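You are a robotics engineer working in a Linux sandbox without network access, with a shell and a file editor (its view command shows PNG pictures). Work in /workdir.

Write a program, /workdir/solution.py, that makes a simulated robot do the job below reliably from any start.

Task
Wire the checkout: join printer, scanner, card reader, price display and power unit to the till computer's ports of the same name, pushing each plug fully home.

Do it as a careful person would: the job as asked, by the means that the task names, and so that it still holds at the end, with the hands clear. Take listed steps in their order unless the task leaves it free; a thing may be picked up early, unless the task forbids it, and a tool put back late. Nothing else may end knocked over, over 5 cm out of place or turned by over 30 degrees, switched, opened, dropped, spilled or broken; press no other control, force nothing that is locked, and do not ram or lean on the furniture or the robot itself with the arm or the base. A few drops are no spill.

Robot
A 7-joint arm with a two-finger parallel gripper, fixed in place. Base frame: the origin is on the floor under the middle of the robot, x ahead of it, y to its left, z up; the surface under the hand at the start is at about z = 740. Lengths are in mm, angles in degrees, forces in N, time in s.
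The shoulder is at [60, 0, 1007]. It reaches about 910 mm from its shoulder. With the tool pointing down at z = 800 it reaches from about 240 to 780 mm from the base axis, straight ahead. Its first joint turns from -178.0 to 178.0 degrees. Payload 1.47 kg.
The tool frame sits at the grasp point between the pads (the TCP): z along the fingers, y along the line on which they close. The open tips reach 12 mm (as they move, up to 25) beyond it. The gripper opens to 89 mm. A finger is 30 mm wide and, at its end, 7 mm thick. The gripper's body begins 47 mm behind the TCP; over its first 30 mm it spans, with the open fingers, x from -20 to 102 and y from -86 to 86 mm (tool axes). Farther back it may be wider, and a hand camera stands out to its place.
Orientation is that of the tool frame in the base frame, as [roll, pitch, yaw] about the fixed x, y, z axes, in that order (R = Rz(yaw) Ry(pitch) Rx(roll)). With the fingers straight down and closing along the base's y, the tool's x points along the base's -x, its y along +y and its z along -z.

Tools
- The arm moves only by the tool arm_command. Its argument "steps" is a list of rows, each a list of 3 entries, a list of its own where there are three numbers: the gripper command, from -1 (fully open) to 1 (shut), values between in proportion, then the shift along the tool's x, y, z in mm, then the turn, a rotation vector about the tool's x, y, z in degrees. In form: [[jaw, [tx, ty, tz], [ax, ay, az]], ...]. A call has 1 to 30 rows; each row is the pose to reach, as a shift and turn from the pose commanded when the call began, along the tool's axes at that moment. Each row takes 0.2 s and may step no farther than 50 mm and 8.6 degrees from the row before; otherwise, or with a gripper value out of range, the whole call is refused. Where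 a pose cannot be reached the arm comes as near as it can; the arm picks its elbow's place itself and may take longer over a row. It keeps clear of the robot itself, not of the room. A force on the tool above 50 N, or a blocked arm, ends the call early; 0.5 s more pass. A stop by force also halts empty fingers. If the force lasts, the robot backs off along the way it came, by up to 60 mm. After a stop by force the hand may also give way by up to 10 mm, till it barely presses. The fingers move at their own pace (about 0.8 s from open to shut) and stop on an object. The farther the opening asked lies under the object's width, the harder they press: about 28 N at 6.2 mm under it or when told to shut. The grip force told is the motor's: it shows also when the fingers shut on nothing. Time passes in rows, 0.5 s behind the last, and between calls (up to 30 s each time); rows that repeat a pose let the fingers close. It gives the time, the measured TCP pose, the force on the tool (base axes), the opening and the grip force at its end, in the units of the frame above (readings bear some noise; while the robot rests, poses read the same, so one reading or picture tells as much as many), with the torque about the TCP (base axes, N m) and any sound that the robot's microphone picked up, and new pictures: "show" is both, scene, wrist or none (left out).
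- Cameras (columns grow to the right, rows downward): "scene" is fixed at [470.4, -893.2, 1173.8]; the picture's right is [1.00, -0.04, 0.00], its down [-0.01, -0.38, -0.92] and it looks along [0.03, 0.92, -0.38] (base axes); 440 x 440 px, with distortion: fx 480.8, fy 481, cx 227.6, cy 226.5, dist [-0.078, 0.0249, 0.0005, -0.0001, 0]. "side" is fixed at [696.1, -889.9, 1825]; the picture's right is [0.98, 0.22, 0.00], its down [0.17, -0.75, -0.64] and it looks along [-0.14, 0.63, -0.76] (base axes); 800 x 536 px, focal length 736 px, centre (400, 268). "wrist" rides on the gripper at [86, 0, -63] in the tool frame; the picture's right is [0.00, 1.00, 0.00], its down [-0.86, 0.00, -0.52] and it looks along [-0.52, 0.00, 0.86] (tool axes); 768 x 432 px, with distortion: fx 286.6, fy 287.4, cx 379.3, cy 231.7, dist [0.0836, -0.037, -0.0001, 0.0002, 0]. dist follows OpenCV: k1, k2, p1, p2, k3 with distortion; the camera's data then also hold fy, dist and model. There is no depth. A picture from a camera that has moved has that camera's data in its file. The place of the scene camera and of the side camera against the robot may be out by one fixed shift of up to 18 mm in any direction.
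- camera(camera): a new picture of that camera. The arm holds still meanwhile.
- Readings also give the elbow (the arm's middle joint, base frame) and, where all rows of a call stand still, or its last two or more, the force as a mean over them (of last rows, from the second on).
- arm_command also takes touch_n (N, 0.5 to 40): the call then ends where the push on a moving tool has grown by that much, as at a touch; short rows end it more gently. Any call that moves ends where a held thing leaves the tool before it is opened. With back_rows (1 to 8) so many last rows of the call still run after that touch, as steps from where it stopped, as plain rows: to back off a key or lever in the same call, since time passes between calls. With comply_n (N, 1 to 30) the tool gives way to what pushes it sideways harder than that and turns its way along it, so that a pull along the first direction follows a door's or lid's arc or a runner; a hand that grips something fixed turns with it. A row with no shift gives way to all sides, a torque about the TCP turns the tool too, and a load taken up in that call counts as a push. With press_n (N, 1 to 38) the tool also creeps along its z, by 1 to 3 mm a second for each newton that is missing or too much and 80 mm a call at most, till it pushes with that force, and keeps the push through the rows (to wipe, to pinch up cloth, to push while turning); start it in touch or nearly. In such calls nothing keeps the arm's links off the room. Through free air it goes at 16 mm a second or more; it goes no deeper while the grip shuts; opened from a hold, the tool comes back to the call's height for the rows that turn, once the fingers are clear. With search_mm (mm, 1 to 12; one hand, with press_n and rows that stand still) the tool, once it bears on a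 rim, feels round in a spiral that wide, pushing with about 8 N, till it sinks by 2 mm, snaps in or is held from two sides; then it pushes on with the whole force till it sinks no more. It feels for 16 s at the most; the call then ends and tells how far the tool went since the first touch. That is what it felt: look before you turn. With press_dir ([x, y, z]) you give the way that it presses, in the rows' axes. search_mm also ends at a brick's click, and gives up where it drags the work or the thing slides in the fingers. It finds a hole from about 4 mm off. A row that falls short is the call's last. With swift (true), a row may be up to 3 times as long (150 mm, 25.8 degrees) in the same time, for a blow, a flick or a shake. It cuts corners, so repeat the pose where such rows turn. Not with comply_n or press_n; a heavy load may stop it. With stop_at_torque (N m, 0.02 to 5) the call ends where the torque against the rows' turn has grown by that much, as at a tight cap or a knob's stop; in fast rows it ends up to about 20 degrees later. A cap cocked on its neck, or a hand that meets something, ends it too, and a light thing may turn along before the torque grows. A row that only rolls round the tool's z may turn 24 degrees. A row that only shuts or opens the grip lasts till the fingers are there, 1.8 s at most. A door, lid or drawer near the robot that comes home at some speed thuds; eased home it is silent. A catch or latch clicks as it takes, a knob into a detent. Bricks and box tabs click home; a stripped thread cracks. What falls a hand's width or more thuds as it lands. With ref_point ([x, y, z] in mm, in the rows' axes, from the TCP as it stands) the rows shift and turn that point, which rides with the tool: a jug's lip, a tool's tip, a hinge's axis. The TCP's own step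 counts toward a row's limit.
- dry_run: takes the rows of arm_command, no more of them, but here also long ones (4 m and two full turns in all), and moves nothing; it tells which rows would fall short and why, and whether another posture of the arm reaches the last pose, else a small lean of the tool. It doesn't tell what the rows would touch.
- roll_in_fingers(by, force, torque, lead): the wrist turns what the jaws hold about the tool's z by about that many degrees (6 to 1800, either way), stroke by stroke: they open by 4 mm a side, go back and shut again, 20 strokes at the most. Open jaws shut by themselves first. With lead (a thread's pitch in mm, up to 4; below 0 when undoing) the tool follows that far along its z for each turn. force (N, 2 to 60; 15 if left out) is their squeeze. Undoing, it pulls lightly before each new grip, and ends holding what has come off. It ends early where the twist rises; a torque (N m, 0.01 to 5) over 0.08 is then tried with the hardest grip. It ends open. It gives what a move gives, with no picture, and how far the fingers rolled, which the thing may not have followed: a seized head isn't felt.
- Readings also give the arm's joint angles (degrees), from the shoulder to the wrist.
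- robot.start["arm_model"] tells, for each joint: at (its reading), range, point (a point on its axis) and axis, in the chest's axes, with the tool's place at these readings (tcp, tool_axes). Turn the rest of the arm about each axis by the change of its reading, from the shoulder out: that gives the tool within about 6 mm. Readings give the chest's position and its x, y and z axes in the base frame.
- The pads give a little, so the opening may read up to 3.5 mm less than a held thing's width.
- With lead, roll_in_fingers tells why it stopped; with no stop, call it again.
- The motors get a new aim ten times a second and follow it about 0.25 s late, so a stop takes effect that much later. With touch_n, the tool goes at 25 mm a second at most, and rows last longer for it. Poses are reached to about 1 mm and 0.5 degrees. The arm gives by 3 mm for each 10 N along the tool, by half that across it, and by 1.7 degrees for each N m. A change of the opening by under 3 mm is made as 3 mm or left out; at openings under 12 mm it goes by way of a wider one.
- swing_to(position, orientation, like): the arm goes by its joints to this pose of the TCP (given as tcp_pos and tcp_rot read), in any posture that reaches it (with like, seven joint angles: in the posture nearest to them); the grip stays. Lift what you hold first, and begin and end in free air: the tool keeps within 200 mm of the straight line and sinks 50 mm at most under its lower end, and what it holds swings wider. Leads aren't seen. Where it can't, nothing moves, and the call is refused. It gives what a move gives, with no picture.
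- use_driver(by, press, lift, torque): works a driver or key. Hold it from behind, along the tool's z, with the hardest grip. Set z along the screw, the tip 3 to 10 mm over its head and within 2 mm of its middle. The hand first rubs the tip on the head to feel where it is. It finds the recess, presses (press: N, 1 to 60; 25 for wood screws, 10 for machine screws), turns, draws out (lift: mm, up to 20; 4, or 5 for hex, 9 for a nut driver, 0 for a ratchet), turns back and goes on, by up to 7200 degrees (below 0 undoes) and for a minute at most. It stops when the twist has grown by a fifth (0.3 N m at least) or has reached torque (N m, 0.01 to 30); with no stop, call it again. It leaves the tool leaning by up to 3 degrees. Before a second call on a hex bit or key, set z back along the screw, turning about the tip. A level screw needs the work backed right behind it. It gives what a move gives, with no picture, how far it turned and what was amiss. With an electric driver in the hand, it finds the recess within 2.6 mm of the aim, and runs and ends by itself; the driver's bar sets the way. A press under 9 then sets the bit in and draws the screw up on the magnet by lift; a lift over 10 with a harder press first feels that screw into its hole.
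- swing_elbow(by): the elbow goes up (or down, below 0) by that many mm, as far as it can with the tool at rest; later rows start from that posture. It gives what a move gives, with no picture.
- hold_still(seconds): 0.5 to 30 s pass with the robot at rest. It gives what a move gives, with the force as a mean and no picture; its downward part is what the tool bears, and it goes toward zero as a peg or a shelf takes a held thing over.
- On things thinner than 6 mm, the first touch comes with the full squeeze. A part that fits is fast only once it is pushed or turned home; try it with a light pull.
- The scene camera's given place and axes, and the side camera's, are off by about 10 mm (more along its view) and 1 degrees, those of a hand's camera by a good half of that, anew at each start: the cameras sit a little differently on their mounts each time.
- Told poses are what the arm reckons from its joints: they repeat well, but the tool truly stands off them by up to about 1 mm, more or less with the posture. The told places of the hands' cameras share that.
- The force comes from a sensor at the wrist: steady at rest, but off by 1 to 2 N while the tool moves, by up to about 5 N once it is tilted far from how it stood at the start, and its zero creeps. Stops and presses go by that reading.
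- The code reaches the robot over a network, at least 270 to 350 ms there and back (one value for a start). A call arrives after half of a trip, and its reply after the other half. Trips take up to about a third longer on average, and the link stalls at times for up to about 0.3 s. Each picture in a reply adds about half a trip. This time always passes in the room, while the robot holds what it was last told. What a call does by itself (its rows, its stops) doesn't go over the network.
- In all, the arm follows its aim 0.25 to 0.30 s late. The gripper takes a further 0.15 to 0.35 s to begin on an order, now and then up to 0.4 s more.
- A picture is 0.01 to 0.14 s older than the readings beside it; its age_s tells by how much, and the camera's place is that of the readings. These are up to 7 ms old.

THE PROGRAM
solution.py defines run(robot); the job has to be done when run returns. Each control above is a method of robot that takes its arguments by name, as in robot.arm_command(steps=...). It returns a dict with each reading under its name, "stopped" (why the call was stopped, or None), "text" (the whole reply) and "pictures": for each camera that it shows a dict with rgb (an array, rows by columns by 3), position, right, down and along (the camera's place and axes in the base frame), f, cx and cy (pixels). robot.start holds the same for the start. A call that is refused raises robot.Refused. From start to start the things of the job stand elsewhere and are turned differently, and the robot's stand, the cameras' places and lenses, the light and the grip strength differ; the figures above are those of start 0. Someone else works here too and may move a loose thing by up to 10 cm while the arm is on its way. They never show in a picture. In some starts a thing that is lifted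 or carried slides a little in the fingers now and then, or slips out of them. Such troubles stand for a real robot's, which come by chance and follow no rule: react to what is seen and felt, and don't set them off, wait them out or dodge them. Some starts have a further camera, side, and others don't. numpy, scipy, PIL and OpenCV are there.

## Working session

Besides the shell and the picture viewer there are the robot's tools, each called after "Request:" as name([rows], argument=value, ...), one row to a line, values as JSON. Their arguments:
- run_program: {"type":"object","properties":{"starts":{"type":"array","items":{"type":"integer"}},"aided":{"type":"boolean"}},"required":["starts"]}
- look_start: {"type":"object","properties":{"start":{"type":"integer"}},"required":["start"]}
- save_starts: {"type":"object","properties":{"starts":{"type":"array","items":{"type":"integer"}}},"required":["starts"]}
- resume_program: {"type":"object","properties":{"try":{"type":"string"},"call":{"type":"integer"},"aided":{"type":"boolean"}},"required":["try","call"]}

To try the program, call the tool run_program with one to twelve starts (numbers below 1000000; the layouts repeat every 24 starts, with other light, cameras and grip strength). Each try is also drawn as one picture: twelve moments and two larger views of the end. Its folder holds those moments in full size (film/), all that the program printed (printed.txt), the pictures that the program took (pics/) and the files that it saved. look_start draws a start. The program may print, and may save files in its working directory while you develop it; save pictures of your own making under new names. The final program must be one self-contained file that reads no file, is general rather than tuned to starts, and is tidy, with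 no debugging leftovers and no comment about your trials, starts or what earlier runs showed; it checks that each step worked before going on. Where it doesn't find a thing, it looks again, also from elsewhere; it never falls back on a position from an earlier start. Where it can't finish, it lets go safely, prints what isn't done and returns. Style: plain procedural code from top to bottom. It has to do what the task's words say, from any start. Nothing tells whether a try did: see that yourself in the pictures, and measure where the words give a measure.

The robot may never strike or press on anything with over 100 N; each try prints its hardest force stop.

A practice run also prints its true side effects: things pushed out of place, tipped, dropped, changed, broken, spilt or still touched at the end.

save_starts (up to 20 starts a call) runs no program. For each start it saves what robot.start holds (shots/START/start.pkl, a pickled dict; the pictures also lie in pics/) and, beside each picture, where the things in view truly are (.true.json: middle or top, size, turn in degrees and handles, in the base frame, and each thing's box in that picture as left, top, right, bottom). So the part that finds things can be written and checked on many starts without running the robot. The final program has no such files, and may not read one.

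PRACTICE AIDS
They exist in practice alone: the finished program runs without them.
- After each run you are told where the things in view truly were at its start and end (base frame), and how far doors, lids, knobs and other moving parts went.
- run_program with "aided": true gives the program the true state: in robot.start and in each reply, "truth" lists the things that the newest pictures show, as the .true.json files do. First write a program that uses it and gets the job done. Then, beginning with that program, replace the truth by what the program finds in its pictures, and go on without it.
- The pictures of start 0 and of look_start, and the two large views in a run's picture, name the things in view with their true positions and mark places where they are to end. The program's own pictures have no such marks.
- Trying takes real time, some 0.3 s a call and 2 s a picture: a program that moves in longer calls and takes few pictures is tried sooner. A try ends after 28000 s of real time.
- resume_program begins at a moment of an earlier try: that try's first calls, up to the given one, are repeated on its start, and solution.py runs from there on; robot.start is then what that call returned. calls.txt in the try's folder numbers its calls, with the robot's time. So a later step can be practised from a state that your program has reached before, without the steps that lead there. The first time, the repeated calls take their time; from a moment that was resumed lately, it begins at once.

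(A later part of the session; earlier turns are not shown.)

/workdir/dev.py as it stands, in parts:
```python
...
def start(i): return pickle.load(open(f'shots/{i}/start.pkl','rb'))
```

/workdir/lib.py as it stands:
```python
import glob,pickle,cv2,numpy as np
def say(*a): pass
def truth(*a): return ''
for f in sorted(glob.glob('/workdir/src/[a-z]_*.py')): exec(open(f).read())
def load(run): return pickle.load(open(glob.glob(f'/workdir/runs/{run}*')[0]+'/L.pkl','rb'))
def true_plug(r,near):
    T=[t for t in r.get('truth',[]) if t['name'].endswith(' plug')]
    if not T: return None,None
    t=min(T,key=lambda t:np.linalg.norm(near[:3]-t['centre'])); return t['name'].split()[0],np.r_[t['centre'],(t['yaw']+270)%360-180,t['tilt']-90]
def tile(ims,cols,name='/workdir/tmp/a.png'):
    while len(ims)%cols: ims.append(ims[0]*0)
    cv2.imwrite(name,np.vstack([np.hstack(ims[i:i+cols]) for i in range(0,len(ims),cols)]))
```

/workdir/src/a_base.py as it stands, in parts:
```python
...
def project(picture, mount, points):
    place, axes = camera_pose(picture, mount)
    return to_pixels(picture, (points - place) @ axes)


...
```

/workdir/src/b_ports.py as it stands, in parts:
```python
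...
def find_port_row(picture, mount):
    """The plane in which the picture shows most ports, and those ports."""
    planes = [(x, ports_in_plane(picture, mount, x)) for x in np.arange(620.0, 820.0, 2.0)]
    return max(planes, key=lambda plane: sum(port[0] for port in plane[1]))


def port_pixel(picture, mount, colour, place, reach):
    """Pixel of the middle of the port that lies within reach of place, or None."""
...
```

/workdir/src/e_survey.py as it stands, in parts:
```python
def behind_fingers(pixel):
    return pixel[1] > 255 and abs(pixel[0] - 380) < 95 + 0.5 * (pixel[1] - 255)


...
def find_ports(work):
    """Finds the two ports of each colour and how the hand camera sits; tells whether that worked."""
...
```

```bash
cd /workdir && cat src/b_ports.py src/c_plugs.py src/e_survey.py; cat maps.py mont.py
```

```text
def colour_name(rgb):
    hue, saturation, _ = cv2.cvtColor(np.float32([[rgb]]), cv2.COLOR_RGB2HSV)[0, 0]
    if 180 < hue < 280 and saturation > 0.25:
        return "blue"
    if saturation < 0.5 and not (70 < hue < 180 and saturation > 0.3):
        return "white"
    return "red" if hue < 24 or hue > 280 else "yellow" if hue < 65 else "green"


def ports_in_plane(picture, mount, x):
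    """Coloured patches with a dark hole on the upright plane at x, as (score, y, colour)."""
    ys, zs = np.arange(-650.0, 650.0), np.arange(-16.0, 17.0)
    points = plane_points(np.array([x, 0, PORT_Z]), [0, 1, 0], [0, 0, -1], ys, zs)
    strip = sample(picture["rgb"].astype(np.float32), project(picture, mount, points), np.nan)

    def mean(y0, y1, z0, z1):
        line = strip[16 + z0:17 + z1].mean(0)
        return np.mean([np.roll(line, -shift, 0) for shift in range(y0, y1 + 1)], 0)

    inner = [mean(-13, -10, -8, 8), mean(10, 13, -8, 8), mean(-11, 11, -10, -7), mean(-11, 11, 7, 10)]
    outer = [mean(-22, -19, -8, 8), mean(19, 22, -8, 8), mean(-11, 11, -16, -14), mean(-11, 11, 14, 16)]
    patch, hole = np.mean(inner, 0), mean(-1, 1, -1, 1)
    steps = [np.linalg.norm(a - b, axis=1) for a, b in zip(inner, outer)]
    uneven = np.mean([np.linalg.norm(a - patch, axis=1) for a in inner], 0)
    score = np.min(steps + [patch.max(1) - hole.max(1)], 0) - uneven
    score = np.nan_to_num(score / (np.linalg.norm(patch, axis=1) + 20))
    peaks = np.flatnonzero((score > 0.05) & (score == cv2.dilate(score[None], np.ones((1, 41)))[0]))
    return [(score[i], ys[i], colour_name(patch[i])) for i in peaks]


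def find_port_row(picture, mount):
    """The plane in which the picture shows most ports, and those ports."""
    planes = [(x, ports_in_plane(picture, mount, x)) for x in np.arange(620.0, 820.0, 2.0)]
    return max(planes, key=lambda plane: sum(port[0] for port in plane[1]))


def port_pixel(picture, mount, colour, place, reach):
    """Pixel of the middle of the port that lies within reach of place, or None."""
    step = 0.25
    ys, zs = np.arange(-26, 26.1, step), np.arange(-22, 22.1, step)
    place = np.array(place, float)
    image = picture["rgb"].astype(np.float32)
    for span in (reach, 1.5):
        crop = sample(image, project(picture, mount, plane_points(place, [0, 1, 0], [0, 0, 1], ys, zs)), np.nan)
        shifts = np.arange(-span, span + 0.01, 0.05)
        for axis, (along, across, lines) in enumerate(((ys, zs, crop), (zs, ys, crop.transpose(1, 0, 2)))):
            edges = []
            for half in (PATCH, HOLE[colour]):
                line = lines[np.abs(across) <= 0.75 * half[1 - axis]].mean(0)
                slope = np.linalg.norm(np.gradient(cv2.GaussianBlur(line, (1, 0), 0, sigmaY=2), axis=0), axis=1)
                edges += [np.interp(shifts + side * half[axis], along, slope) for side in (-1, 1)]
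            edges = np.array(edges)
            if np.isnan(edges).any():
                return None
            best = np.argmax(np.sqrt(edges).sum(0))
            if span < reach and (edges[:, best].min() < 0.35 or abs(shifts[best]) > 1.2):
                return None
            place[1 + axis] += shifts[best]
    return project(picture, mount, place)


BODY = np.array([15.8, 9.5, 6.4])
ROUNDING = 1.5
LYING_Z = TABLE_Z + 6.5
TINT = {"blue": (-0.74, 0.98), "green": (-1.1, -0.23), "yellow": (-0.04, -1.2), "white": (-0.2, 0.34),
        "red": (0.96, 0.21)}


def log_colour(rgb):
    level = np.log(rgb + 4.0)
    return np.stack([level[..., 0] - level[..., 1], level[..., 2] - level[..., 1], level.mean(-1)], -1)


def table_colour(picture):
    return np.median(log_colour(picture["rgb"][20:220:2, 200:570:2].astype(np.float32)).reshape(-1, 3), 0)


def toward(colours, start, tint):
    """How far colours lie from start toward tint, as a part of the way, and how far beside that way."""
    way = np.subtract(tint, start)
    red, blue = colours[..., 0] - start[0], colours[..., 1] - start[1]
    return (red * way[0] + blue * way[1]) / (way @ way), np.abs(red * way[1] - blue * way[0]) / (way @ way)


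def lead_share(picture, table, colour):
    """How much each pixel looks like the lead of this colour, from 0 to 1."""
    colours = log_colour(cv2.GaussianBlur(picture["rgb"].astype(np.float32), (0, 0), 0.6)) - table
    along, aside = toward(colours, (0, 0), TINT[colour])
    if colour == "white":
        share = np.clip(2.2 * along - 0.3, 0, 1) * np.clip(2 - along / 1.1, 0, 1) * np.clip(2 - aside / 0.2, 0, 1)
        level = colours[..., 2].astype(np.float32)
        share *= np.clip((level + 0.6) / 0.3, 0, 1) * np.clip((level - cv2.blur(level, (61, 61))) / 0.15, 0, 1)
        brightest = cv2.dilate(np.where(share > 0.5, level, np.float32(-9)), np.ones((25, 25)))
        return (share * np.clip((level - brightest + 0.75) / 0.3, 0, 1)).astype(np.float32)
    least = 0.45 if colour == "blue" else 0.25
    plain = np.clip((along - least) / 0.35, 0, 1) * np.clip(2 - aside / (0.25 * np.abs(along) + 0.02), 0, 1)
    along, aside = toward(colours, TINT["white"], TINT[colour])
    least = 0.25 if colour in ("red", "green") else 0.42
    glossy = np.clip((along - least) / 0.15, 0, 1) * np.clip(2 - aside / (0.15 * np.abs(along) + 0.01), 0, 1)
    return np.maximum(plain, glossy).astype(np.float32)


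def plug_axes(pose):
    """A plug's pose is x, y, z, yaw, rise of the nose and roll."""
    return turn("ZYX", [pose[3], -pose[4], pose[5]])


def plug_outline(picture, mount, pose):
    """Points on the outline of a plug's body and their outward directions, in the plug's axes."""
    axes = plug_axes(pose)
    eye = (camera_pose(picture, mount)[0] - pose[:3]) @ axes
    core = BODY - ROUNDING
    points, normals = [], []
    for run in range(3):
        a, b = (run + 1) % 3, (run + 2) % 3
        for side_a in (-1, 1):
            for side_b in (-1, 1):
                if (side_a * eye[a] > core[a]) == (side_b * eye[b] > core[b]):
                    continue
                edge = np.zeros((9 if run < 2 else 5, 3))
                edge[:, run] = np.linspace(-0.88, 0.88, len(edge)) * core[run]
                edge[:, a], edge[:, b] = side_a * core[a], side_b * core[b]
                normal = np.cross(np.eye(3)[run], edge - eye)
                normal /= np.linalg.norm(normal, axis=1, keepdims=True)
                normal *= np.sign(normal[:, [a]] * side_a + normal[:, [b]] * side_b)
                points.append(edge + ROUNDING * normal)
                normals.append(normal)
    points, normals = np.vstack(points), np.vstack(normals)
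    rays = (points - eye) / np.linalg.norm(points - eye, axis=1, keepdims=True)
    clear = np.ones(len(points), bool)
    for back, radius in ((17, 5.0), (21, 4.5), (26, 4.0), (31, 3.0), (36, 3.0)):
        clear &= np.linalg.norm(np.cross(rays, np.array([-back, 0, 0]) - eye), axis=1) > radius
    return points[clear], normals[clear]


def outline_marks(picture, mount, share, pose, reach):
    """Where the picture shows the plug's outline, searched within reach pixels of the expected one."""
    points, normals = plug_outline(picture, mount, pose)
    axes = plug_axes(pose)
    pixels = project(picture, mount, pose[:3] + points @ axes.T)
    outward = project(picture, mount, pose[:3] + (points + 0.1 * normals) @ axes.T) - pixels
    outward /= np.linalg.norm(outward, axis=1, keepdims=True)
    steps = np.arange(-reach - 3, reach + 3.1, 0.25)
    probes = pixels[:, None] + steps[None, :, None] * outward[:, None]
    inside = cv2.blur(sample(share, probes), (7, 1))
    drop = inside[:, :-16] - inside[:, 16:]
    colours = cv2.GaussianBlur(sample(picture["rgb"].astype(np.float32), probes), (0, 1), 2.5)
    slope = np.linalg.norm(np.gradient(colours, axis=1), axis=2)[:, 8:-8]
    steps = steps[8:-8]
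    merit = np.maximum(drop, 0) * slope * (1 - 0.4 * (steps / (reach + 1)) ** 2)
    best = np.clip(np.argmax(merit, 1), 1, len(steps) - 2)
    found = drop[np.arange(len(best)), best] > 0.3
    marks = pixels + steps[best, None] * outward
    return points[found], outward[found], marks[found], len(points)


def fit_plug(views, mount, guess, spread, reaches):
    """Refines a plug's pose on (picture, share) views; also gives the part of its outline that was seen."""
    pose = np.array(guess, float)
    for reach in reaches:
        marks = [outline_marks(picture, mount, share, pose, reach) for picture, share in views]

        def misses(trial):
            axes = plug_axes(trial)
            return np.concatenate([((project(picture, mount, trial[:3] + points @ axes.T) - seen) * outward).sum(1)
                                   for (picture, _), (points, outward, seen, _) in zip(views, marks)])

        def cost(trial):
            miss = misses(trial)
            scale = 0.3 + 0.15 * reach
            return np.r_[np.sign(miss) * scale * np.sqrt(np.log1p((miss / scale) ** 2)), (trial - guess) / spread]

        pose = least_squares(cost, pose, max_nfev=12).x
    return pose, np.sum(np.abs(misses(pose)) < 1.0) / sum(mark[3] for mark in marks)


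def plug_likeness(picture, mount, share, pose):
    """How well the colour fills a plug's body and its strain relief at this pose, and ends there."""
    axes = plug_axes(pose)
    body = np.array([[x, y, 6.0] for x in (-12, -6, 0, 6, 12) for y in (-6.5, 0, 6.5)])
    relief = np.array([[x, 0, 1.0] for x in (-20, -23, -26, -29, -32)])
    points, normals = plug_outline(picture, mount, pose)
    inside, behind, around = (sample(share, project(picture, mount, pose[:3] + part @ axes.T)[None]).mean()
                              for part in (body, relief, points + 3.0 * normals))
    return inside + 0.4 * behind - around


def plugs_on_table(picture, mount, share, low, high):
    """Plugs of one colour that lie between the corners low and high, as (quality, pose), best first."""
    xs, ys = np.arange(low[0], high[0]), np.arange(low[1], high[1])
    pixels = project(picture, mount, plane_points(np.array([0, 0, TABLE_Z + 9]), [0, 1, 0], [1, 0, 0], ys, xs))
    disc = cv2.getStructuringElement(cv2.MORPH_ELLIPSE, (19, 19)).astype(np.float32)
    filled = cv2.GaussianBlur(cv2.filter2D(sample(share, pixels), -1, disc / disc.sum()), (0, 0), 4)
    filled[cv2.blur(sample(share, pixels), (51, 51)) > 0.6] = 0
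    peaks = np.argwhere((filled > 0.45) & (filled == cv2.dilate(filled, np.ones((17, 17)))))
    plugs = []
    for row, column in sorted(peaks, key=lambda peak: -filled[tuple(peak)])[:10]:
        guesses = [np.array([xs[row] + np.cos(yaw) * ahead, ys[column] + np.sin(yaw) * ahead, LYING_Z, np.degrees(yaw), 0, 0])
                   for yaw in np.radians(np.arange(-180, 180, 12)) for ahead in (0, 4)]
        guess = max(guesses, key=lambda pose: plug_likeness(picture, mount, share, pose))
        pose, seen = fit_plug([(picture, share)], mount, guess, np.array([6, 6, 0.3, 12, 1, 1]), (5, 3, 2))
        likeness = plug_likeness(picture, mount, share, pose)
        if seen > 0.4 and likeness > 0.65:
            plugs.append((seen + likeness, pose))
    plugs.sort(key=lambda plug: -plug[0])
    return [plug for i, plug in enumerate(plugs)
            if all(np.linalg.norm(plug[1][:2] - better[1][:2]) > 18 for better in plugs[:i])]


def behind_fingers(pixel):
    return pixel[1] > 255 and abs(pixel[0] - 380) < 95 + 0.5 * (pixel[1] - 255)


def adjust(sightings, mount, places):
    """Fits the hand camera's seat and the ports' places to (picture, port number, pixel) sightings."""
    by_picture = {}
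    for picture, number, pixel in sightings:
        by_picture.setdefault(id(picture), (picture, [], []))[1].append(number)
        by_picture[id(picture)][2].append(pixel)

    def cost(unknown):
        seat, ports = unknown[:6], unknown[6:].reshape(-1, 3)
        misses = [(project(picture, seat, ports[numbers]) - pixels).ravel() for picture, numbers, pixels in by_picture.values()]
        level = (ports - ports.mean(0))[:, [0, 2]].ravel()
        return np.concatenate(misses + [level, seat / 30, (ports - places).ravel() / 100])

    result = least_squares(cost, np.r_[mount, places.ravel()], loss="soft_l1", f_scale=0.5)
    return result.x[:6], result.x[6:].reshape(-1, 3), np.median(np.abs(result.fun[:2 * len(sightings)]))


def port_pictures(work, aside):
    """Pictures of the row of devices from many directions, with the ports that each shows."""
    seen = []
    for side in (work["side"], -work["side"]):
        wide = np.array([540, -side * (170 + aside), 900.0]), hand_axes(0, 20)
        picture = look_from(work, wide, side)
        x, ports = find_port_row(picture, work["mount"]) if picture else (None, [])
        if len(ports) < 3:
            continue
        work["face_x"] = x
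        seen.append((picture, x, ports))
        outer = -side * max(-side * y for _, y, _ in ports)
        inner = -side * (110 + aside)
        for y, yaw, lean, distance in ((outer + side * 50, -10, 25, 190), (inner, -10, 0, 240), (inner, 50, 0, 240),
                                       (inner, 50, 28, 200), (inner, -10, 30, 190), (side * 30, 12, 20, 190)):
            pose = view_pose(work, np.array([x, y, PORT_Z]), side * yaw, lean, distance, 40)
            picture = look_from(work, pose, side) if side_for(work, [pose]) == side else None
            if picture:
                seen.append((picture, *find_port_row(picture, work["mount"])))
    return seen


def find_ports(work):
    """Finds the two ports of each colour and how the hand camera sits; tells whether that worked."""
    seen = []
    for aside in (0, 90, -70):
        seen += port_pictures(work, aside)
        colours, places, sightings = [], [], []
        for colour in HOLE:
            spots = [(picture, np.array([x, y, PORT_Z])) for picture, x, ports in seen for _, y, name in ports
                     if name == colour and abs(x - work["face_x"]) < 40]
            for _ in range(2):
                groups = [[spot for spot in spots if abs(spot[1][1] - other[1][1]) < 30] for other in spots]
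                group = max(groups, key=len, default=[])
                if len(group) >= 2:
                    middle = np.median([place for _, place in group], 0)
                    sightings += [(picture, len(places), project(picture, work["mount"], place)) for picture, place in group]
                    colours.append(colour)
                    places.append(middle)
                    spots = [spot for spot in spots if abs(spot[1][1] - middle[1]) > 70]
        if len(places) < 2 * len(HOLE):
            continue
        mount, places, error = adjust(sightings, work["mount"], np.array(places))
        for reach in (4, 2.5):
            sightings = []
            for picture, _, _ in seen:
                eye = camera_pose(picture, mount)[0]
                for number, (colour, place) in enumerate(zip(colours, places)):
                    if np.linalg.norm(place - eye) < 380 and not behind_fingers(project(picture, mount, place)):
                        pixel = port_pixel(picture, mount, colour, place, reach)
                        sightings += [] if pixel is None else [(picture, number, pixel)]
            mount, places, error = adjust(sightings, mount, places)
        if error < 0.6 and len({number for _, number, _ in sightings}) == len(places):
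            work["mount"], work["face_x"] = mount, places[:, 0].min()
            work["ports"] = [{"colour": colours[i], "place": places[i], "done": False, "gap": None, "tries": 0}
                             for i in np.argsort(places[:, 1])]
            return True
    return False


def begin(robot):
    place, axes = tool_pose(robot.start)
    work = {"robot": robot, "reply": robot.start, "aim": (place, axes), "opening": READY_MM, "heard": "",
            "mount": np.zeros(6), "face_x": np.inf, "ports": [],
            "camera_in_hand": axes.T @ (robot.start["pictures"]["wrist"]["position"] - place)}
    change_side(work, 1 if robot.start["joint angles"][6] > 0 else -1, place[1])
    return work
import sys,pickle,cv2,numpy as np,glob
exec(open('/workdir/src/a_base.py').read())
run=glob.glob(f'/workdir/runs/{sys.argv[1]}*')[0]; sc=float(sys.argv[2]); cols=int(sys.argv[3])
L,W,S=pickle.load(open(run+'/L.pkl','rb'))[:3]
sel=[int(a) for a in sys.argv[4:]]
ims=[]
for i,(n,w,leads) in enumerate(S,1):
    if leads is None or (sel and i not in sel): continue
    pics=[r['pictures']['wrist'] for _,_,r in L[max(0,n-5):n] if 'wrist' in r.get('pictures',{}) and r['pictures']['wrist']['position'][2]>1000][-2:]
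    pics.sort(key=lambda p:-p['position'][1])
    y1,y0=w['ports'][-1]['place'][1]+130,w['ports'][0]['place'][1]-110
    ys=np.arange(y1,y0,-1/sc); xs=np.arange(760,230,-1/sc)
    pts=plane_points(np.array([0,0,745.]),[0,1,0],[1,0,0],ys,xs)
    parts=[sample(p['rgb'],project(p,w['mount'],pts)) for p in pics]
    mid=np.mean([p['position'][1] for p in pics])
    im=np.where((ys>mid)[None,:,None],parts[0],parts[-1]); im=np.clip(im*(150/np.median(im[...,0])),0,255).astype(np.uint8)[...,::-1].copy()
    for c,l in leads.items():
        for p in l['plugs']:
            a=((y1-p[1])*sc,(760-p[0])*sc); d=np.radians(p[3])
            cv2.line(im,(int(a[0]),int(a[1])),(int(a[0]-30*sc*np.sin(d)),int(a[1]-30*sc*np.cos(d))),(255,0,255),1)
    cv2.putText(im,str(i),(4,im.shape[0]-6),0,0.6,(255,255,0),2); ims.append(im)
while len(ims)%cols: ims.append(ims[0]*0)
cv2.imwrite('/workdir/tmp/a.png',np.vstack([np.hstack(ims[i:i+cols]) for i in range(0,len(ims),cols)]))
import sys,pickle,cv2,numpy as np
run=sys.argv[1]; sc=float(sys.argv[2]); cols=int(sys.argv[3])
import glob; L,W=pickle.load(open(glob.glob(f'runs/{run}*')[0]+'/L.pkl','rb'))[:2]
have=[i+1 for i,(n,kw,r) in enumerate(L) if 'wrist' in r.get('pictures',{})]
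if len(sys.argv)==4: print(have); sys.exit()
if sys.argv[4]=='high':
    lo,hi=(int(a) for a in sys.argv[5:7])
    ks=[k for k in have if lo<=k<=hi and L[k-1][2]['pictures']['wrist']['position'][2]>1000]
else: ks=[min(have,key=lambda h:abs(h-int(a))) for a in sys.argv[4:]]
ims=[]
for k in ks:
    im=np.ascontiguousarray(L[k-1][2]['pictures']['wrist']['rgb'][::-1,::-1,::-1]); im=cv2.resize(im,None,fx=sc,fy=sc,interpolation=cv2.INTER_AREA)
    cv2.putText(im,str(k),(4,im.shape[0]-6),0,0.6,(255,255,0),2); ims.append(im)
while len(ims)%cols: ims.append(ims[0]*0)
cv2.imwrite('tmp/a.png',np.vstack([np.hstack(ims[i:i+cols]) for i in range(0,len(ims),cols)]))
```

```bash
cd /workdir && ls runs; grep -h -e hold -e '^plan' runs/013_start6/log.txt | head -20; tail -20 runs/013_start6/printed.txt | cut -c1-200; head -12 runs/013_start6/log.txt | cut -c1-220
```

```text
003_start0
004_start0
005_start0
006_start0
007_start0
007_start1
007_start4
007_start5
008_start0
008_start4
009_start3
010_start3
011_start3
012_start3
013_start0
013_start13
013_start20
013_start6
plan blue [652.5 307.8 746.5 -30.3] 285.25 True (15, 0, -1)
  hold [-4.1 -0 23.9] 14.75 [-5.5 0.2 25.1] 13.50 [667 286.5 802.2 1] [663 286 803 0 -1]
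plan blue [637.7 284.5 746.5 -12.1] 285.25 True (15, 0, -1)
  hold [-3.5 -0 24.5] 14.50 [-5.1 0.2 27] 11.50 [667.8 285.4 801 2.9] [664 285 802 -1 2]
plan white [637.2 -318.7 746.5 -26] -80.41 True (15, 0, -1)
  hold [-3.2 0 23.1] 15.07 [-3.2 -0.1 22.7] 9.91 [667 -81.4 803.2 5.2] [667 -81 801 0 4]
plan white [595.7 -400.9 746.5 -54] -324.23 True (15, 0, 1)
  hold [-2.6 -0 24.2] 15.54 [-5.2 0.1 25.5] 12.03 [669.8 -324 802.8 3.7] [666 -324 803 0 1]
plan red [459.5 -72.7 746.5 10.8] -421.01 True (15, 0, 1)
  hold [-2 -0 26.7] 13.70 [-4.8 0 26.2] 22.74 [670 -420.6 805 -9] [667 -421 806 0 -11]
plan yellow [426.1 40.6 746.5 0.3] -224.30 True (15, 0, 1)
  hold [-2.9 0 23.9] 14.17 [-3.4 -0.1 24.8] 13.44 [667.6 -224.3 803 0.7] [668 -224 803 0 -1]
plan yellow [465.8 102.1 746.5 102.8] -34.45 True (15, 0, 1)
  hold [-2.1 0 24.3] 14.68 [-2 0.1 25.3] 12.48 [666 -34 803 2.4] [666 -34 803 0 1]
plan blue [638.2 285.5 746.5 -9.8] 285.25 True (15, 0, -1)
  hold [-2.2 0 23.2] 14.77 [-3 0.2 23.7] 13.00 [667.6 284.5 801.5 1.7] [665 284 802 0 -1]
plan blue [638 285.5 746.5 -6.8] 285.25 True (15, 0, -1)
  hold [-1.5 0 24.9] 14.68 [-3.6 0.3 26.5] 13.41 [669.4 284.4 802.8 1.4] [666 284 804 0 0]
plan red [513.9 -55.7 746.5 63.1] -126.59 True (15, 0, 1)
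  hold [-2.6 0 25] 14.24 [-2.9 0.2 24.5] 13.65 [667.5 -126.5 804.1 0.6] [666 -127 804 1 -1]
    picture = look_from(work, shifted(grip, z=45), side)
  File "solution.py", line 428, in look_from
    if travel(work, pose, side, show="wrist"):
       ~~~~~~^^^^^^^^^^^^^^^^^^^^^^^^^^^^^^^^
  File "solution.py", line 411, in travel
    move(work, [corner for corner, before in zip(corners, [work["aim"]] + corners)
    ~~~~^^^^^^^^^^^^^^^^^^^^^^^^^^^^^^^^^^^^^^^^^^^^^^^^^^^^^^^^^^^^^^^^^^^^^^^^^^
                if corner is pose or np.linalg.norm(corner[0] - before[0]) > 1], READY_MM, **options)
                ^^^^^^^^^^^^^^^^^^^^^^^^^^^^^^^^^^^^^^^^^^^^^^^^^^^^^^^^^^^^^^^^^^^^^^^^^^^^^^^^^^^^^
  File "solution.py", line 356, in move
    reply = note_reply(work, work["robot"].arm_command(steps=steps, **options, **shown))
                             ~~~~~~~~~~~~~~~~~~~~~~~~~^^^^^^^^^^^^^^^^^^^^^^^^^^^^^^^^^
  File "/workdir/devlog.py", line 11, in g
    r=f(**kw); s.n+=1; L.append((name,kw,r))
           ~~~~~~~~~~~~^^
Refused: row 1 steps farther than a row can; nothing moved
ports 33 [-0.3 5.4 -1.6 0.5 -0.5 -0] [712.1 -70.1 771.5] [-421 -324 -224 -127 -80 -34 11 58 155 285]
== step 2 call 35 b:(604,225,-30)(653,307,-31) g:(575,-133,33)(524,-51,34) y:(654,46,-7)(665,141,-8) w:(592,-403,-28)(637,-318,-26) r:(674,-161,-8)(689,-65,-9)
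park yellow [469.6 94.5 765.1] -218.19 0.00 -1 0.11
  #38 [470.4, 94.0, 765.3] F [0.3, -0.2, 0.4] w 19.70 stopped in row 3: the force on the tool changed by as much as was asked; the commanded pose now lies on the row's line, as far along as the tool got
  cord True 3.60
== step 3 call 44 b:(603,225,-30)(652,308,-30) g:(575,-133,33)(524,-51,33) y:(425,40,-2)(446,147,-1) w:(592,-404,-29)(638,-318,-27) r:(673,-161,-9)(689,-65,-8)
plan blue [652.5 307.8 746.5 -30.3] 285.25 True (15, 0, -1)
  hover [653.3 305.8 746.6 -31.3 0.3 -0.2] 1.00 1.4 769.34
  fits [102.2 87.8 87.8 87.8 85.4 61 87.8]
  hold [-4.1 -0 23.9] 14.75 [-5.5 0.2 25.1] 13.50 [667 286.5 802.2 1] [663 286 803 0 -1]
== step 4 call 55 b:(603,225,-31)(638,284,-12) g:(575,-133,33)(524,-51,34) y:(426,40,-1)(446,147,-1) w:(592,-403,-29)(637,-318,-26) r:(673,-161,-8)(688,-65,-8)
plan blue [637.7 284.5 746.5 -12.1] 285.25 True (15, 0, -1)
```

```bash
cd /workdir && grep -h -e '^plan' -e '  hold' runs/012_start3/log.txt | head -8; ls shots/0 shots/0/pics; python3 -c "
import json,glob
for s in (0,6):
  f=glob.glob(f'shots/{s}/pics/*scene*.true.json')[0]
  T=json.load(open(f))
  T=T if isinstance(T,list) else T.get('things',T)
  for t in T:
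    if 'plug' in t['name'] or 'lead' in t['name']: continue
    print({k:v for k,v in t.items() if k not in('box',)})
  print()
" | cut -c1-220
```

```text
plan white [624 -333.4 746.5 6.6 0 -0.2] [714.1 -81.3 771] True (15, 0, 1)
plan white [642.3 -417.4 746.5 -59.3 -0.1 -0] [713.7 -325.4 771.5] False (15, 0, -1)
plan white [645.6 -377.9 746.5 -41.3 -0 0.1] [713.7 -325.4 771.5] True (15, 0, 1)
plan red [435.8 -96.3 746.5 -8.6 0.1 0] [714.2 -422.4 771.1] True (15, 0, 1)
plan red [436.2 -105.2 746.5 99.1 -0.1 -0.1] [714.2 -127.4 771] True (15, 0, 1)
plan blue [452.5 324.1 746.5 -12.6 -0 0.1] [714 285.4 771.1] True (15, 0, -1)
plan blue [491.6 197.3 746.5 -47 0.1 0.1] [714.3 57.3 770.8] True (15, 0, -1)
plan green [467.6 -155.3 746.5 -3.5 -0.1 0.1] [714 155.4 770.9] True (15, 0, -1)
shots/0:
pics
start.pkl

shots/0/pics:
000_scene.json
000_scene.png
000_scene.true.json
000_side.json
000_side.png
000_side.true.json
000_wrist.json
000_wrist.png
000_wrist.true.json
{'name': 'orange gum box', 'centre': [508.0, -560.0, 758.0], 'size': [45.0, 70.0, 36.0], 'yaw': -92.0, 'tilt': 0, 'foot_top_z': [740.0, 776.0]}
```

View /workdir/start0/pics/000_side.png

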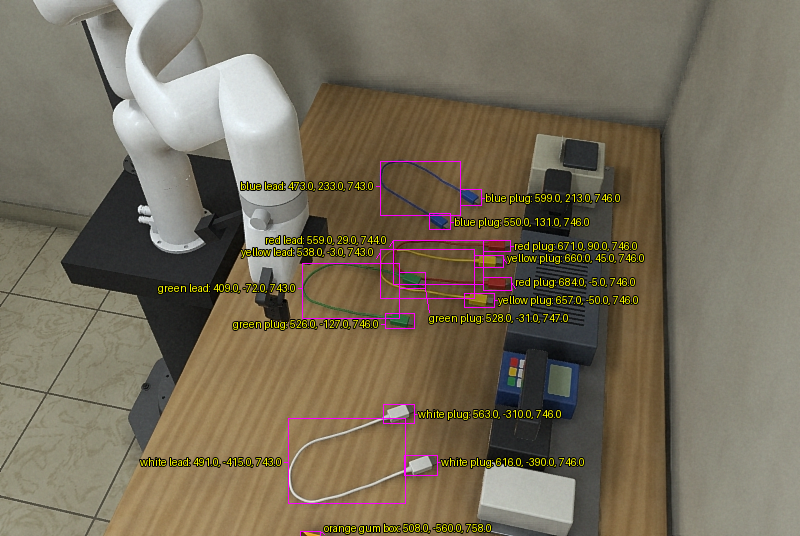

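```bash
cd /workdir && cat > t_tall.py <<'E'
from lib import *
L,W,S,_=load('013_start6')
pics=[r['pictures']['wrist'] for _,_,r in L[:20] if 'wrist' in r.get('pictures',{})]
ims=[]
import pickle
st=pickle.load(open('shots/6/start.pkl','rb'))
for p,m in ((st['pictures']['scene'],np.zeros(6)),):
    im=cv2.resize(p['rgb'][...,::-1],None,fx=2.5,fy=2.5,interpolation=cv2.INTER_CUBIC)
    for y in (-421,-324,-224,-34,155,285):
        for z in (740,800,850,900,950,1000):
            u=project(p,m,np.array([713.,y,z]))*2.5
            cv2.circle(im,(int(u[0]),int(u[1])),2,(0,0,255),-1)
    cv2.imwrite('tmp/a.png',im[250:950,500:])
E
python3 t_tall.py
```

```text
(no output)
```

View /workdir/tmp/a.png

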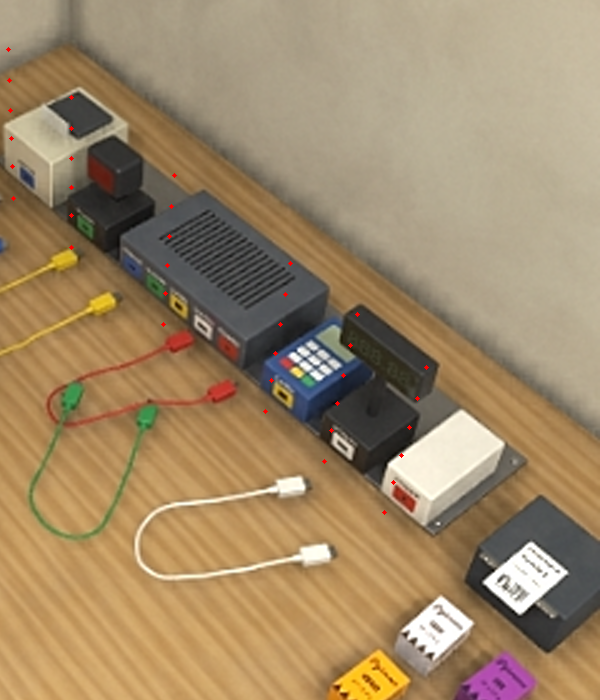

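```bash
cd /workdir && tail -8 runs/013_start6/log.txt | cut -c1-330; python3 -c "
from lib import *
L,W,S,M=load('013_start6')
print(M['range'])
for n,kw,r in L[-3:]:
  print(n,len(kw.get('steps',[])),kw.get('steps',[0])[-1],r['tcp_pos'],r['tcp_rot'],r['joint angles'],r['stopped'])
print(W['side'])
"; for s in 0 6 13 20; do echo; echo == $s; grep -h -e '^ports' -e '^  #' runs/013_start$s/log.txt | grep -v 'changed by as much' | cut -c1-260 | head -8; done
```

```text
== step 26 call 244 b:(604,224,-21)(639,285,-5) g:(521,-210,-75)(637,153,8) y:(573,-154,-29)(451,8,-19) w:(453,-367,15)(467,-254,-5) r:(629,-395,-33)(642,-122,-8)
tug red [642.2 -122] [562.3 -121.8 765.1] -61.08 22.23
  #245 [491.0, 83.2, 1033.4] F [0.4, 0.4, 0.1] w 31.90 out of reach, approached as far as the arm can: row 8 (row 8: joint 7 at its end (1 is at the shoulder); short by 10.0 mm and 4.0 degrees)
  cord gone
== step 27 call 247 b:(604,224,-20)(638,285,-5) g:(520,-210,-76)(637,152,8) y:(573,-154,-28)(451,8,-19) w:(453,-369,15)(467,-254,-4) r:(629,-395,-33)(642,-122,-9)
tug white [453.2 -369.3] [374 -382 765.1] -49.79 -41.78
  #248 [422.7, -323.6, 975.8] F [0.1, 0.1, 0.1] w 31.90 out of reach, approached as far as the arm can: row 15 (row 15: joint 7 at its end (1 is at the shoulder); short by 4.0 mm and 3.0 degrees)
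end calls 248 clock 711.40 real 550 cpu 55 done ----------
[[-175.0, 175.0], [-116.0, 118.0], [-175.0, 175.0], [-3.0, 181.0], [-175.0, 175.0], [-95.0, 178.0], [-175.0, 175.0]]
arm_command 9 [0.2808988764044944, [64.86097552591795, 33.85950593115509, -59.6038281834808], [0.5207060196848685, 0.020419401461595165, -42.8940739518632]] [467.3, 151.9, 1095.1] [-180.0, -1.3, -180.0] [-122.1, -92.3, 28.9, 94.5, 84.9, 152.1, 141.2] None
arm_command 11 [0.2808988764044944, [-3.345261954231339e-14, -419.99999999999994, -3.8266937580320124e-16], [0.0, 0.0, 0.0]] [468.1, -268.5, 1094.5] [-180.0, -1.3, 179.9] [-166.0, -78.8, 47.4, 84.9, 77.8, 132.9, 99.5] None
arm_command 30 [0.2808988764044944, [89.096424002904, -113.68128083295778, 245.48906287459326], [-1.5707763897073073, -8.90905124135104e-17, 179.99314615155083]] [422.7, -323.6, 975.8] [-179.1, -0.5, 92.8] [-168.9, -96.7, 51.5, 103.7, 86.3, 129.3, 175.3] None
-1

== 0
ports 33 [-3.1 -6.1 -8.7 -0.2 0.1 -0.1] [712.2 -68.7 769.9] [-421 -324 -223 -125 -79 -33 13 59 158 288]

== 6
ports 33 [-0.3 5.4 -1.6 0.5 -0.5 -0] [712.1 -70.1 771.5] [-421 -324 -224 -127 -80 -34 11 58 155 285]
  #186 [296.0, -6.8, 785.1] F [1.2, -0.2, -0.3] w 3.60 out of reach, approached as far as the arm can: row 10 (row 10: the arm would meet the robot's body; short by 9.0 mm and 0.0 degrees)
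  #236 [480.1, -95.0, 911.4] F [0.4, 0.3, 0.2] w 31.90 out of reach, approached as far as the arm can: row 12 (row 12: joint 7 at its end (1 is at the shoulder); short by 18.0 mm and 5.0 degrees)
  #239 [478.1, 42.1, 952.1] F [0.3, 0.5, 0.0] w 31.90 out of reach, approached as far as the arm can: row 9 (row 9: joint 2, 7 at its end (1 is at the shoulder); short by 19.0 mm and 5.0 degrees)
  #242 [478.7, -92.5, 909.6] F [0.1, 0.6, -0.1] w 31.90 out of reach, approached as far as the arm can: row 11 (row 11: joint 2, 7 at its end (1 is at the shoulder); short by 10.0 mm and 3.0 degrees)
  #245 [491.0, 83.2, 1033.4] F [0.4, 0.4, 0.1] w 31.90 out of reach, approached as far as the arm can: row 8 (row 8: joint 7 at its end (1 is at the shoulder); short by 10.0 mm and 4.0 degrees)
  #248 [422.7, -323.6, 975.8] F [0.1, 0.1, 0.1] w 31.90 out of reach, approached as far as the arm can: row 15 (row 15: joint 7 at its end (1 is at the shoulder); short by 4.0 mm and 3.0 degrees)

== 13
ports 33 [2.4 0.4 1.3 -0 -0.2 -0.2] [712.7 -71.4 773] [-422 -325 -225 -127 -81 -36 10 56 154 283]
  #145 [402.1, 154.1, 1023.1] F [-0.5, 0.0, -0.3] w 32.50 out of reach, approached as far as the arm can: row 14 (row 14: joint 3, 7 at its end (1 is at the shoulder); short by 4.0 mm and 2.0 degrees)
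  #161 [689.0, 154.7, 794.5] F [-11.8, -0.1, 1.4] w 18.80 heard: snap
  #328 [533.3, 185.9, 767.5] F [-0.4, 0.3, -0.4] w 3.20 heard: pop

== 20
ports 17 [0.4 -2.3 3.3 0.3 0.9 -0.3] [712.8 -70.9 771.7] [-422 -325 -225 -127 -81 -35 11 56 154 285]
  #51 [501.2, -140.1, 999.8] F [0.4, -0.6, 0.5] w 32.10 out of reach, approached as far as the arm can: row 12 (row 12: joint 7 at its end (1 is at the shoulder); short by 12.0 mm and 5.0 degrees)
  #146 [241.2, 96.7, 781.5] F [0.0, -0.9, 0.4] w 3.20 out of reach, approached as far as the arm can: row 10 (row 10: the arm would meet the robot's body; short by 8.0 mm and 0.0 degrees)
  #271 [398.6, 149.2, 1024.0] F [0.0, -0.8, 1.3] w 32.10 out of reach, approached as far as the arm can: row 14 (row 14: joint 3, 7 at its end (1 is at the shoulder); short by 17.0 mm and 6.0 degrees)
```

```bash
cd /workdir && cat > t_surv.py <<'E'
from lib import *
import sys
for run in sys.argv[1:]:
    L,W,S=load(run)[:3]
    print(run)
    for i,(n,kw,r) in enumerate(L[:17]):
        p=r.get('pictures',{}).get('wrist')
        if p:
            x,ports=find_port_row(p,np.zeros(6))
            print(' ',i+1,np.round(p['position']),x,' '.join('%s%d'%(c[0],y) for s,y,c in ports))
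E
python3 t_surv.py 013_start6 013_start13
```

```text
013_start6
  2 [436. 170. 931.] 706.0 r-115 w-71 y-26 g18 b62 g159 b288
  3 [528. 208. 872.] 704.0 b66 g160 b285
  4 [511.  80. 972.] 708.0 r-122 w-79 y-33 g13 g152 b285
  5 [545. 258. 972.] 712.0 g16 b61 b291
  6 [558. 269. 869.] 710.0 w-299 y-205 r-112 b65 g158
  7 [527.  79. 858.] 702.0 w-68 y-28 g16 b62 g151 w205 b279
  8 [532.   5. 885.] 706.0 w-308 y-213 r-122 w-93 y-33 g15 b57 g154
  11 [ 437. -170.  932.] 706.0 r-412 w-317 w-79 y-36 g10 b57 g152
  12 [ 528. -332.  872.] 704.0 r-415 w-322 y-227 w-178
  13 [511. -80. 972.] 708.0 r-416 w-318 y-219 r-126 w-97 y-31 g10 b58 g153
  14 [ 545. -259.  972.] 706.0 w-324 y-227 w-82 y-41 g4
  15 [ 559. -270.  868.] 704.0 y-224 r-131 w-87 y-45 g144 w274
  16 [527. -80. 857.] 706.0 r-403 w-310 y-217 r-124 w-77 y-36 g10 b55
  17 [532.  -5. 885.] 704.0 r-121 w-77 y-33 g14 b53 g151 b279
013_start13
  2 [ 437. -171.  931.] 716.0 r-427 w-329 w-81 y-35 g12 b59 g157
  3 [ 538. -348.  872.] 716.0 r-427 w-324 y-225
  4 [521. -79. 972.] 714.0 r-427 w-367 w-329 y-226 r-131 y-34 g12 b55 g153
  5 [ 555. -259.  972.] 716.0 w-329 y-224 w-80 y-32
  6 [ 568. -269.  868.] 716.0 y-227 r-128 w-79 g162 w295
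  7 [537. -80. 857.] 716.0 w-331 y-228 r-130 w-83 y-34 g12 b58
  8 [542.  -5. 885.] 716.0 r-133 w-83 y-39 g9 b56 g157 b290
  11 [437. 170. 931.] 712.0 r-130 w-84 y-40 g8 b54 g153 b281
  12 [534. 201. 872.] 714.0 b51 g150 b283
  13 [517.  79. 972.] 714.0 r-132 w-84 y-41 g8 b283
  14 [551. 258. 972.] 714.0 g5 b50 b285
  15 [565. 269. 868.] 714.0 w-339 y-238 r-137 w-93 b51 g151 b283
  16 [532.  79. 858.] 714.0 w-83 y-41 g8 b53 g151 b284
  17 [538.   5. 886.] 712.0 w-329 y-227 r-132 w-86 y-39 g9 b53 g153
```

```bash
cd /workdir && cat > t_surv.py <<'E'
import lib
from lib import *
import sys
for run in sys.argv[1:]:
    L,W,S=load(run)[:3]
    print(run)
    seen=[]
    for i,(n,kw,r) in enumerate(L[:17]):
        p=r.get('pictures',{}).get('wrist')
        if p: seen.append((p,*find_port_row(p,np.zeros(6))))
    calls=[seen,[],[]]
    lib.port_pictures=lambda w,a: calls.pop(0)
    adj=lib.adjust
    def spy(s,m,p):
        out=adj(s,m,p); print('  adj',len(s),np.bincount([n for _,n,_ in s],minlength=10),np.round(out[0],1),round(out[2],2),np.round(out[1][:,1])); return out
    lib.adjust=spy
    w={'mount':np.zeros(6),'face_x':seen[7][1]}
    print(find_ports(w) if 1 else 0)
    lib.adjust=adj
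E
python3 t_surv.py 013_start6 013_start13 013_start0 2>&1 | awk '/adj/{n++; if(n%9>0&&n%9<4)print; next}1'
```

```text
013_start6
  adj 82 [10  6 10 10 10  7 10  7  8  4] [-2.2  5.5 -2.   0.3 -0.3 -0. ] 0.55 [  56.  286.    9.  153.  -38. -226.  -82. -325. -129. -423.]
  adj 45 [5 5 6 6 5 5 4 5 4 0] [-0.8  5.1 -1.6  0.4 -0.3 -0. ] 0.15 [  58.  286.   12.  155.  -34. -224.  -80. -324. -126. -423.]
  adj 46 [5 5 6 6 6 5 4 5 4 0] [-0.8  5.2 -1.6  0.4 -0.3 -0. ] 0.15 [  58.  286.   12.  155.  -34. -224.  -80. -324. -126. -423.]
False
013_start13
  adj 80 [10  7  9  9  9  7 10  8  8  3] [ 1.8  0.8  1.2  0.1 -0.1 -0.2] 0.51 [  55.  283.   10.  152.  -36. -225.  -81. -325. -129. -423.]
  adj 45 [6 4 6 6 6 5 3 5 4 0] [ 2.4  0.4  1.5 -0.1 -0.2 -0.2] 0.31 [  56.  283.   10.  154.  -36. -225.  -81. -324. -127. -423.]
  adj 44 [6 4 6 5 6 5 3 5 4 0] [ 2.4  0.3  1.5 -0.1 -0.2 -0.2] 0.3 [  56.  283.   10.  154.  -36. -225.  -81. -324. -127. -423.]
False
013_start0
  adj 82 [10  7  9  8 11  8 11  6  9  3] [ -3.7  -4.2 -10.   -0.    0.3  -0.1] 0.42 [  59.  289.  159.   13.  -35. -225.  -79. -323. -126. -421.]
  adj 43 [5 5 5 5 5 5 4 5 4 0] [-3.4 -5.4 -9.1 -0.2  0.2 -0.1] 0.25 [  59.  288.  158.   13.  -33. -223.  -79. -324. -125. -421.]
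  adj 43 [5 5 5 5 5 5 4 5 4 0] [-3.4 -5.3 -9.2 -0.2  0.2 -0.1] 0.29 [  59.  288.  158.   13.  -33. -223.  -79. -324. -125. -421.]
False
```

```bash
cd /workdir && python3 mont.py 013_start6 0.65 2 11 12 13 3 && python3 -c "
from lib import *
L,W,S,M=load('013_start6')
for k in (11,12,13,16):
  p=L[k-1][2]['pictures']['wrist']; pl=W['ports'][0]['place']
  u=project(p,W['mount'],pl); print(k,u,np.linalg.norm(pl-p['position']),behind_fingers(u),port_pixel(p,W['mount'],'red',pl,4))
"
```

```text
11 [146.75706745 275.06819168] 405.8259536572203 False [146.63245189 275.27194871]
12 [309.98901395 261.39448935] 228.22503175719973 True [309.95460592 261.96723433]
13 [ 90.4205427  341.53874971] 443.50887224215046 False [ 89.2040326  340.29477197]
16 [ 27.06056758 276.17888835] 397.6492838190031 False [ 28.53030571 276.49095504]
```

View /workdir/tmp/a.png

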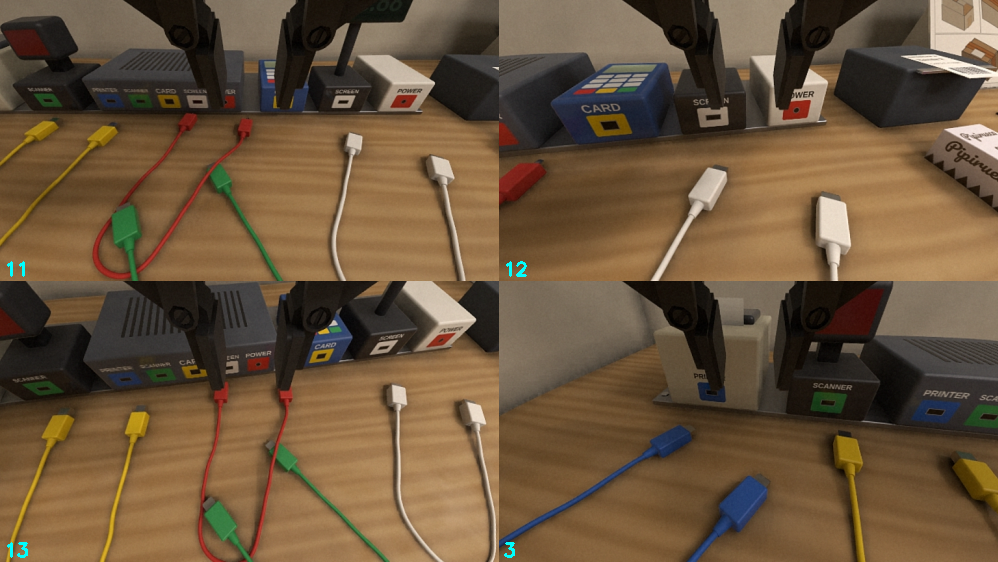

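```bash
cd /workdir && python3 -c "
from lib import *
for run,ks in (('013_start6',(234,235,236)),('013_start13',(143,144,145,146,147)),('013_start20',(49,50,51,52,53,269,270,271))):
  L,W,S,M=load(run); print(run)
  for k in ks:
    n,kw,r=L[k-1]
    print(k,n,len(kw.get('steps',[])),np.round(kw['steps'][-1][2]) if 'steps' in kw else '',r['tcp_pos'],round((r['tcp_rot'][2]+360)%360-180),np.round(r['joint angles']))
"; python3 maps.py 013_start20 0.42 3 2 3 4 5 6 7 8 9 10 11 12 13
```

```text
013_start6
234 arm_command 9 [ 0. 11.  0.] [467.8, 150.8, 1093.7] 0 [-94. -68.  55.  98.  59. 119. 153.]
235 arm_command 11 [0. 0. 0.] [467.7, -268.8, 1093.8] 0 [-145.  -44.   76.   89.   43.  101.  116.]
236 arm_command 16 [-1. -1. 84.] [480.1, -95.0, 911.4] -62 [-127. -103.   59.  122.   84.  123.  175.]
013_start13
143 arm_command 1 [0. 0. 0.] [241.6, 163.6, 768.3] 102 [-102.   21.  133.  173.  -36.   26.  143.]
144 arm_command 1 [0. 0. 0.] [241.7, 162.8, 813.5] 102 [-105.   36.  138.  171.  -35.   43.  144.]
145 arm_command 20 [ -1.   1. 103.] [402.1, 154.1, 1023.1] 30 [-151.   20.  175.  127.   -1.   73.  175.]
146 arm_command 11 [-0.  0. 30.] [468.7, -268.9, 1094.3] 0 [-152.   -7.  114.   92.    6.   86.  141.]
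147 arm_command 7 [  2. -16.  13.] [484.7, -206.4, 809.4] -13 [-154.  -15.  131.  138.   40.   21.  136.]
013_start20
49 arm_command 9 [ 0. 15.  0.] [467.4, 151.7, 1093.9] 0 [  98.   51. -117.  100.   45.  104.  163.]
50 arm_command 11 [0. 0. 0.] [467.3, -268.2, 1093.8] 0 [ 41.  22. -90.  92.  21.  89. 130.]
51 arm_command 30 [ -2.  -0. 174.] [501.2, -140.1, 999.8] -67 [  33.   99. -135.  106.   86.  136.  176.]
52 arm_command 13 [  0.   0. -67.] [466.7, -269.0, 1093.3] 0 [  14.   78. -132.   86.   77.  133.   99.]
53 arm_command 11 [0. 0. 0.] [466.1, 151.5, 1095.6] 0 [  60.   91. -149.   95.   82.  150.  142.]
269 arm_command 1 [0. 0. 0.] [225.1, 145.7, 768.2] 102 [-120.   24.  152.  178.  -26.   26.  136.]
270 arm_command 1 [0. 0. 0.] [225.2, 146.1, 812.5] 102 [-118.   40.  152.  176.  -26.   43.  137.]
271 arm_command 19 [ -1.   1. 102.] [398.6, 149.2, 1024.0] 30 [-151.   20.  175.  128.   -1.   74.  175.]
```

View /workdir/tmp/a.png

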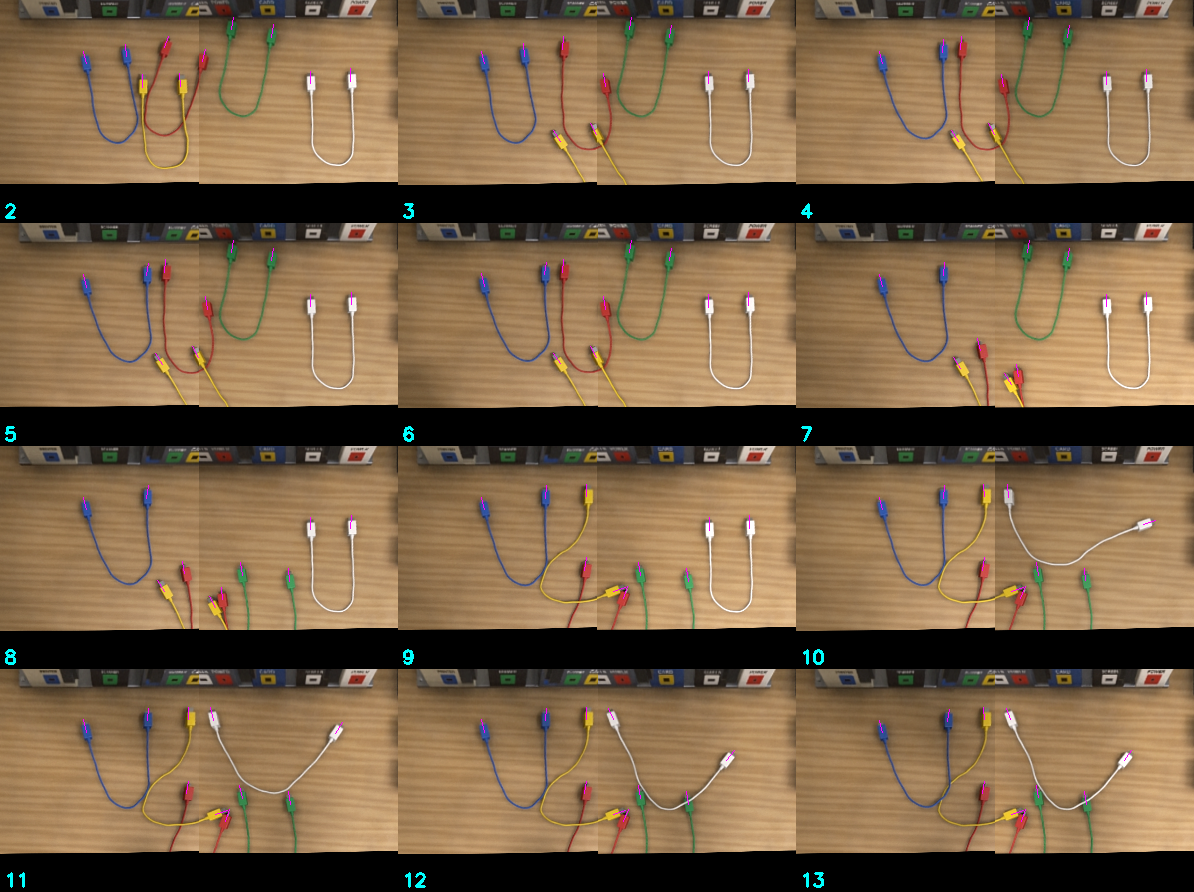

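```bash
cd /workdir && python3 -c "
from lib import *
for run in ('012_start3','013_start13','013_start20'):
  L,W,S=load(run)[:3]; print(run); out=[]
  for k,(n,kw,r) in enumerate(L[:160],1):
    if n=='swing_to' or 'wrist' in r.get('pictures',{}) and r['tcp_pos'][2]>1050:
      p=np.array(r['tcp_pos'][:2])-[60,0]; e=np.array(r['elbow'][:2])-[60,0]
      out.append(('S' if n=='swing_to' else '')+'%d:%.0f/%.0f'%(k,(p[0]*e[1]-p[1]*e[0])/np.linalg.norm(p),r['joint angles'][6]))
  print(' '.join(out))
"
```

```text
012_start3
S21:211/117 S39:-218/-124 S51:214/117 S135:-214/-117
013_start13
S1:212/117 S10:-224/-116 S26:213/117 34:179/167 35:-45/155 43:141/176 44:-25/152 54:177/168 55:-41/155 S56:-214/-116 66:-195/-123 67:-191/-170 S68:217/124 76:192/164 77:76/133 85:92/130 86:195/163 94:14/144 95:140/175 105:81/133 106:191/165 116:135/122 117:212/158 125:179/112 126:219/150 136:-15/150 137:173/168 146:29/141
013_start20
S1:-223/-116 S10:225/116 18:184/166 19:55/137 27:147/119 28:215/156 38:216/156 39:144/120 49:199/163 50:92/130 52:182/99 53:168/142 61:13/145 62:140/176 70:64/136 71:185/166 81:175/168 82:-36/153 92:4/146 93:141/175 S94:-220/-123 104:-184/-175 105:-154/-132 113:-185/-176 114:-152/-133 124:-146/-134 125:-185/-175 133:-184/-175 134:-151/-133 140:-185/-175 141:-154/-132 149:-0/-160 150:-185/-175 S151:232/115
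```

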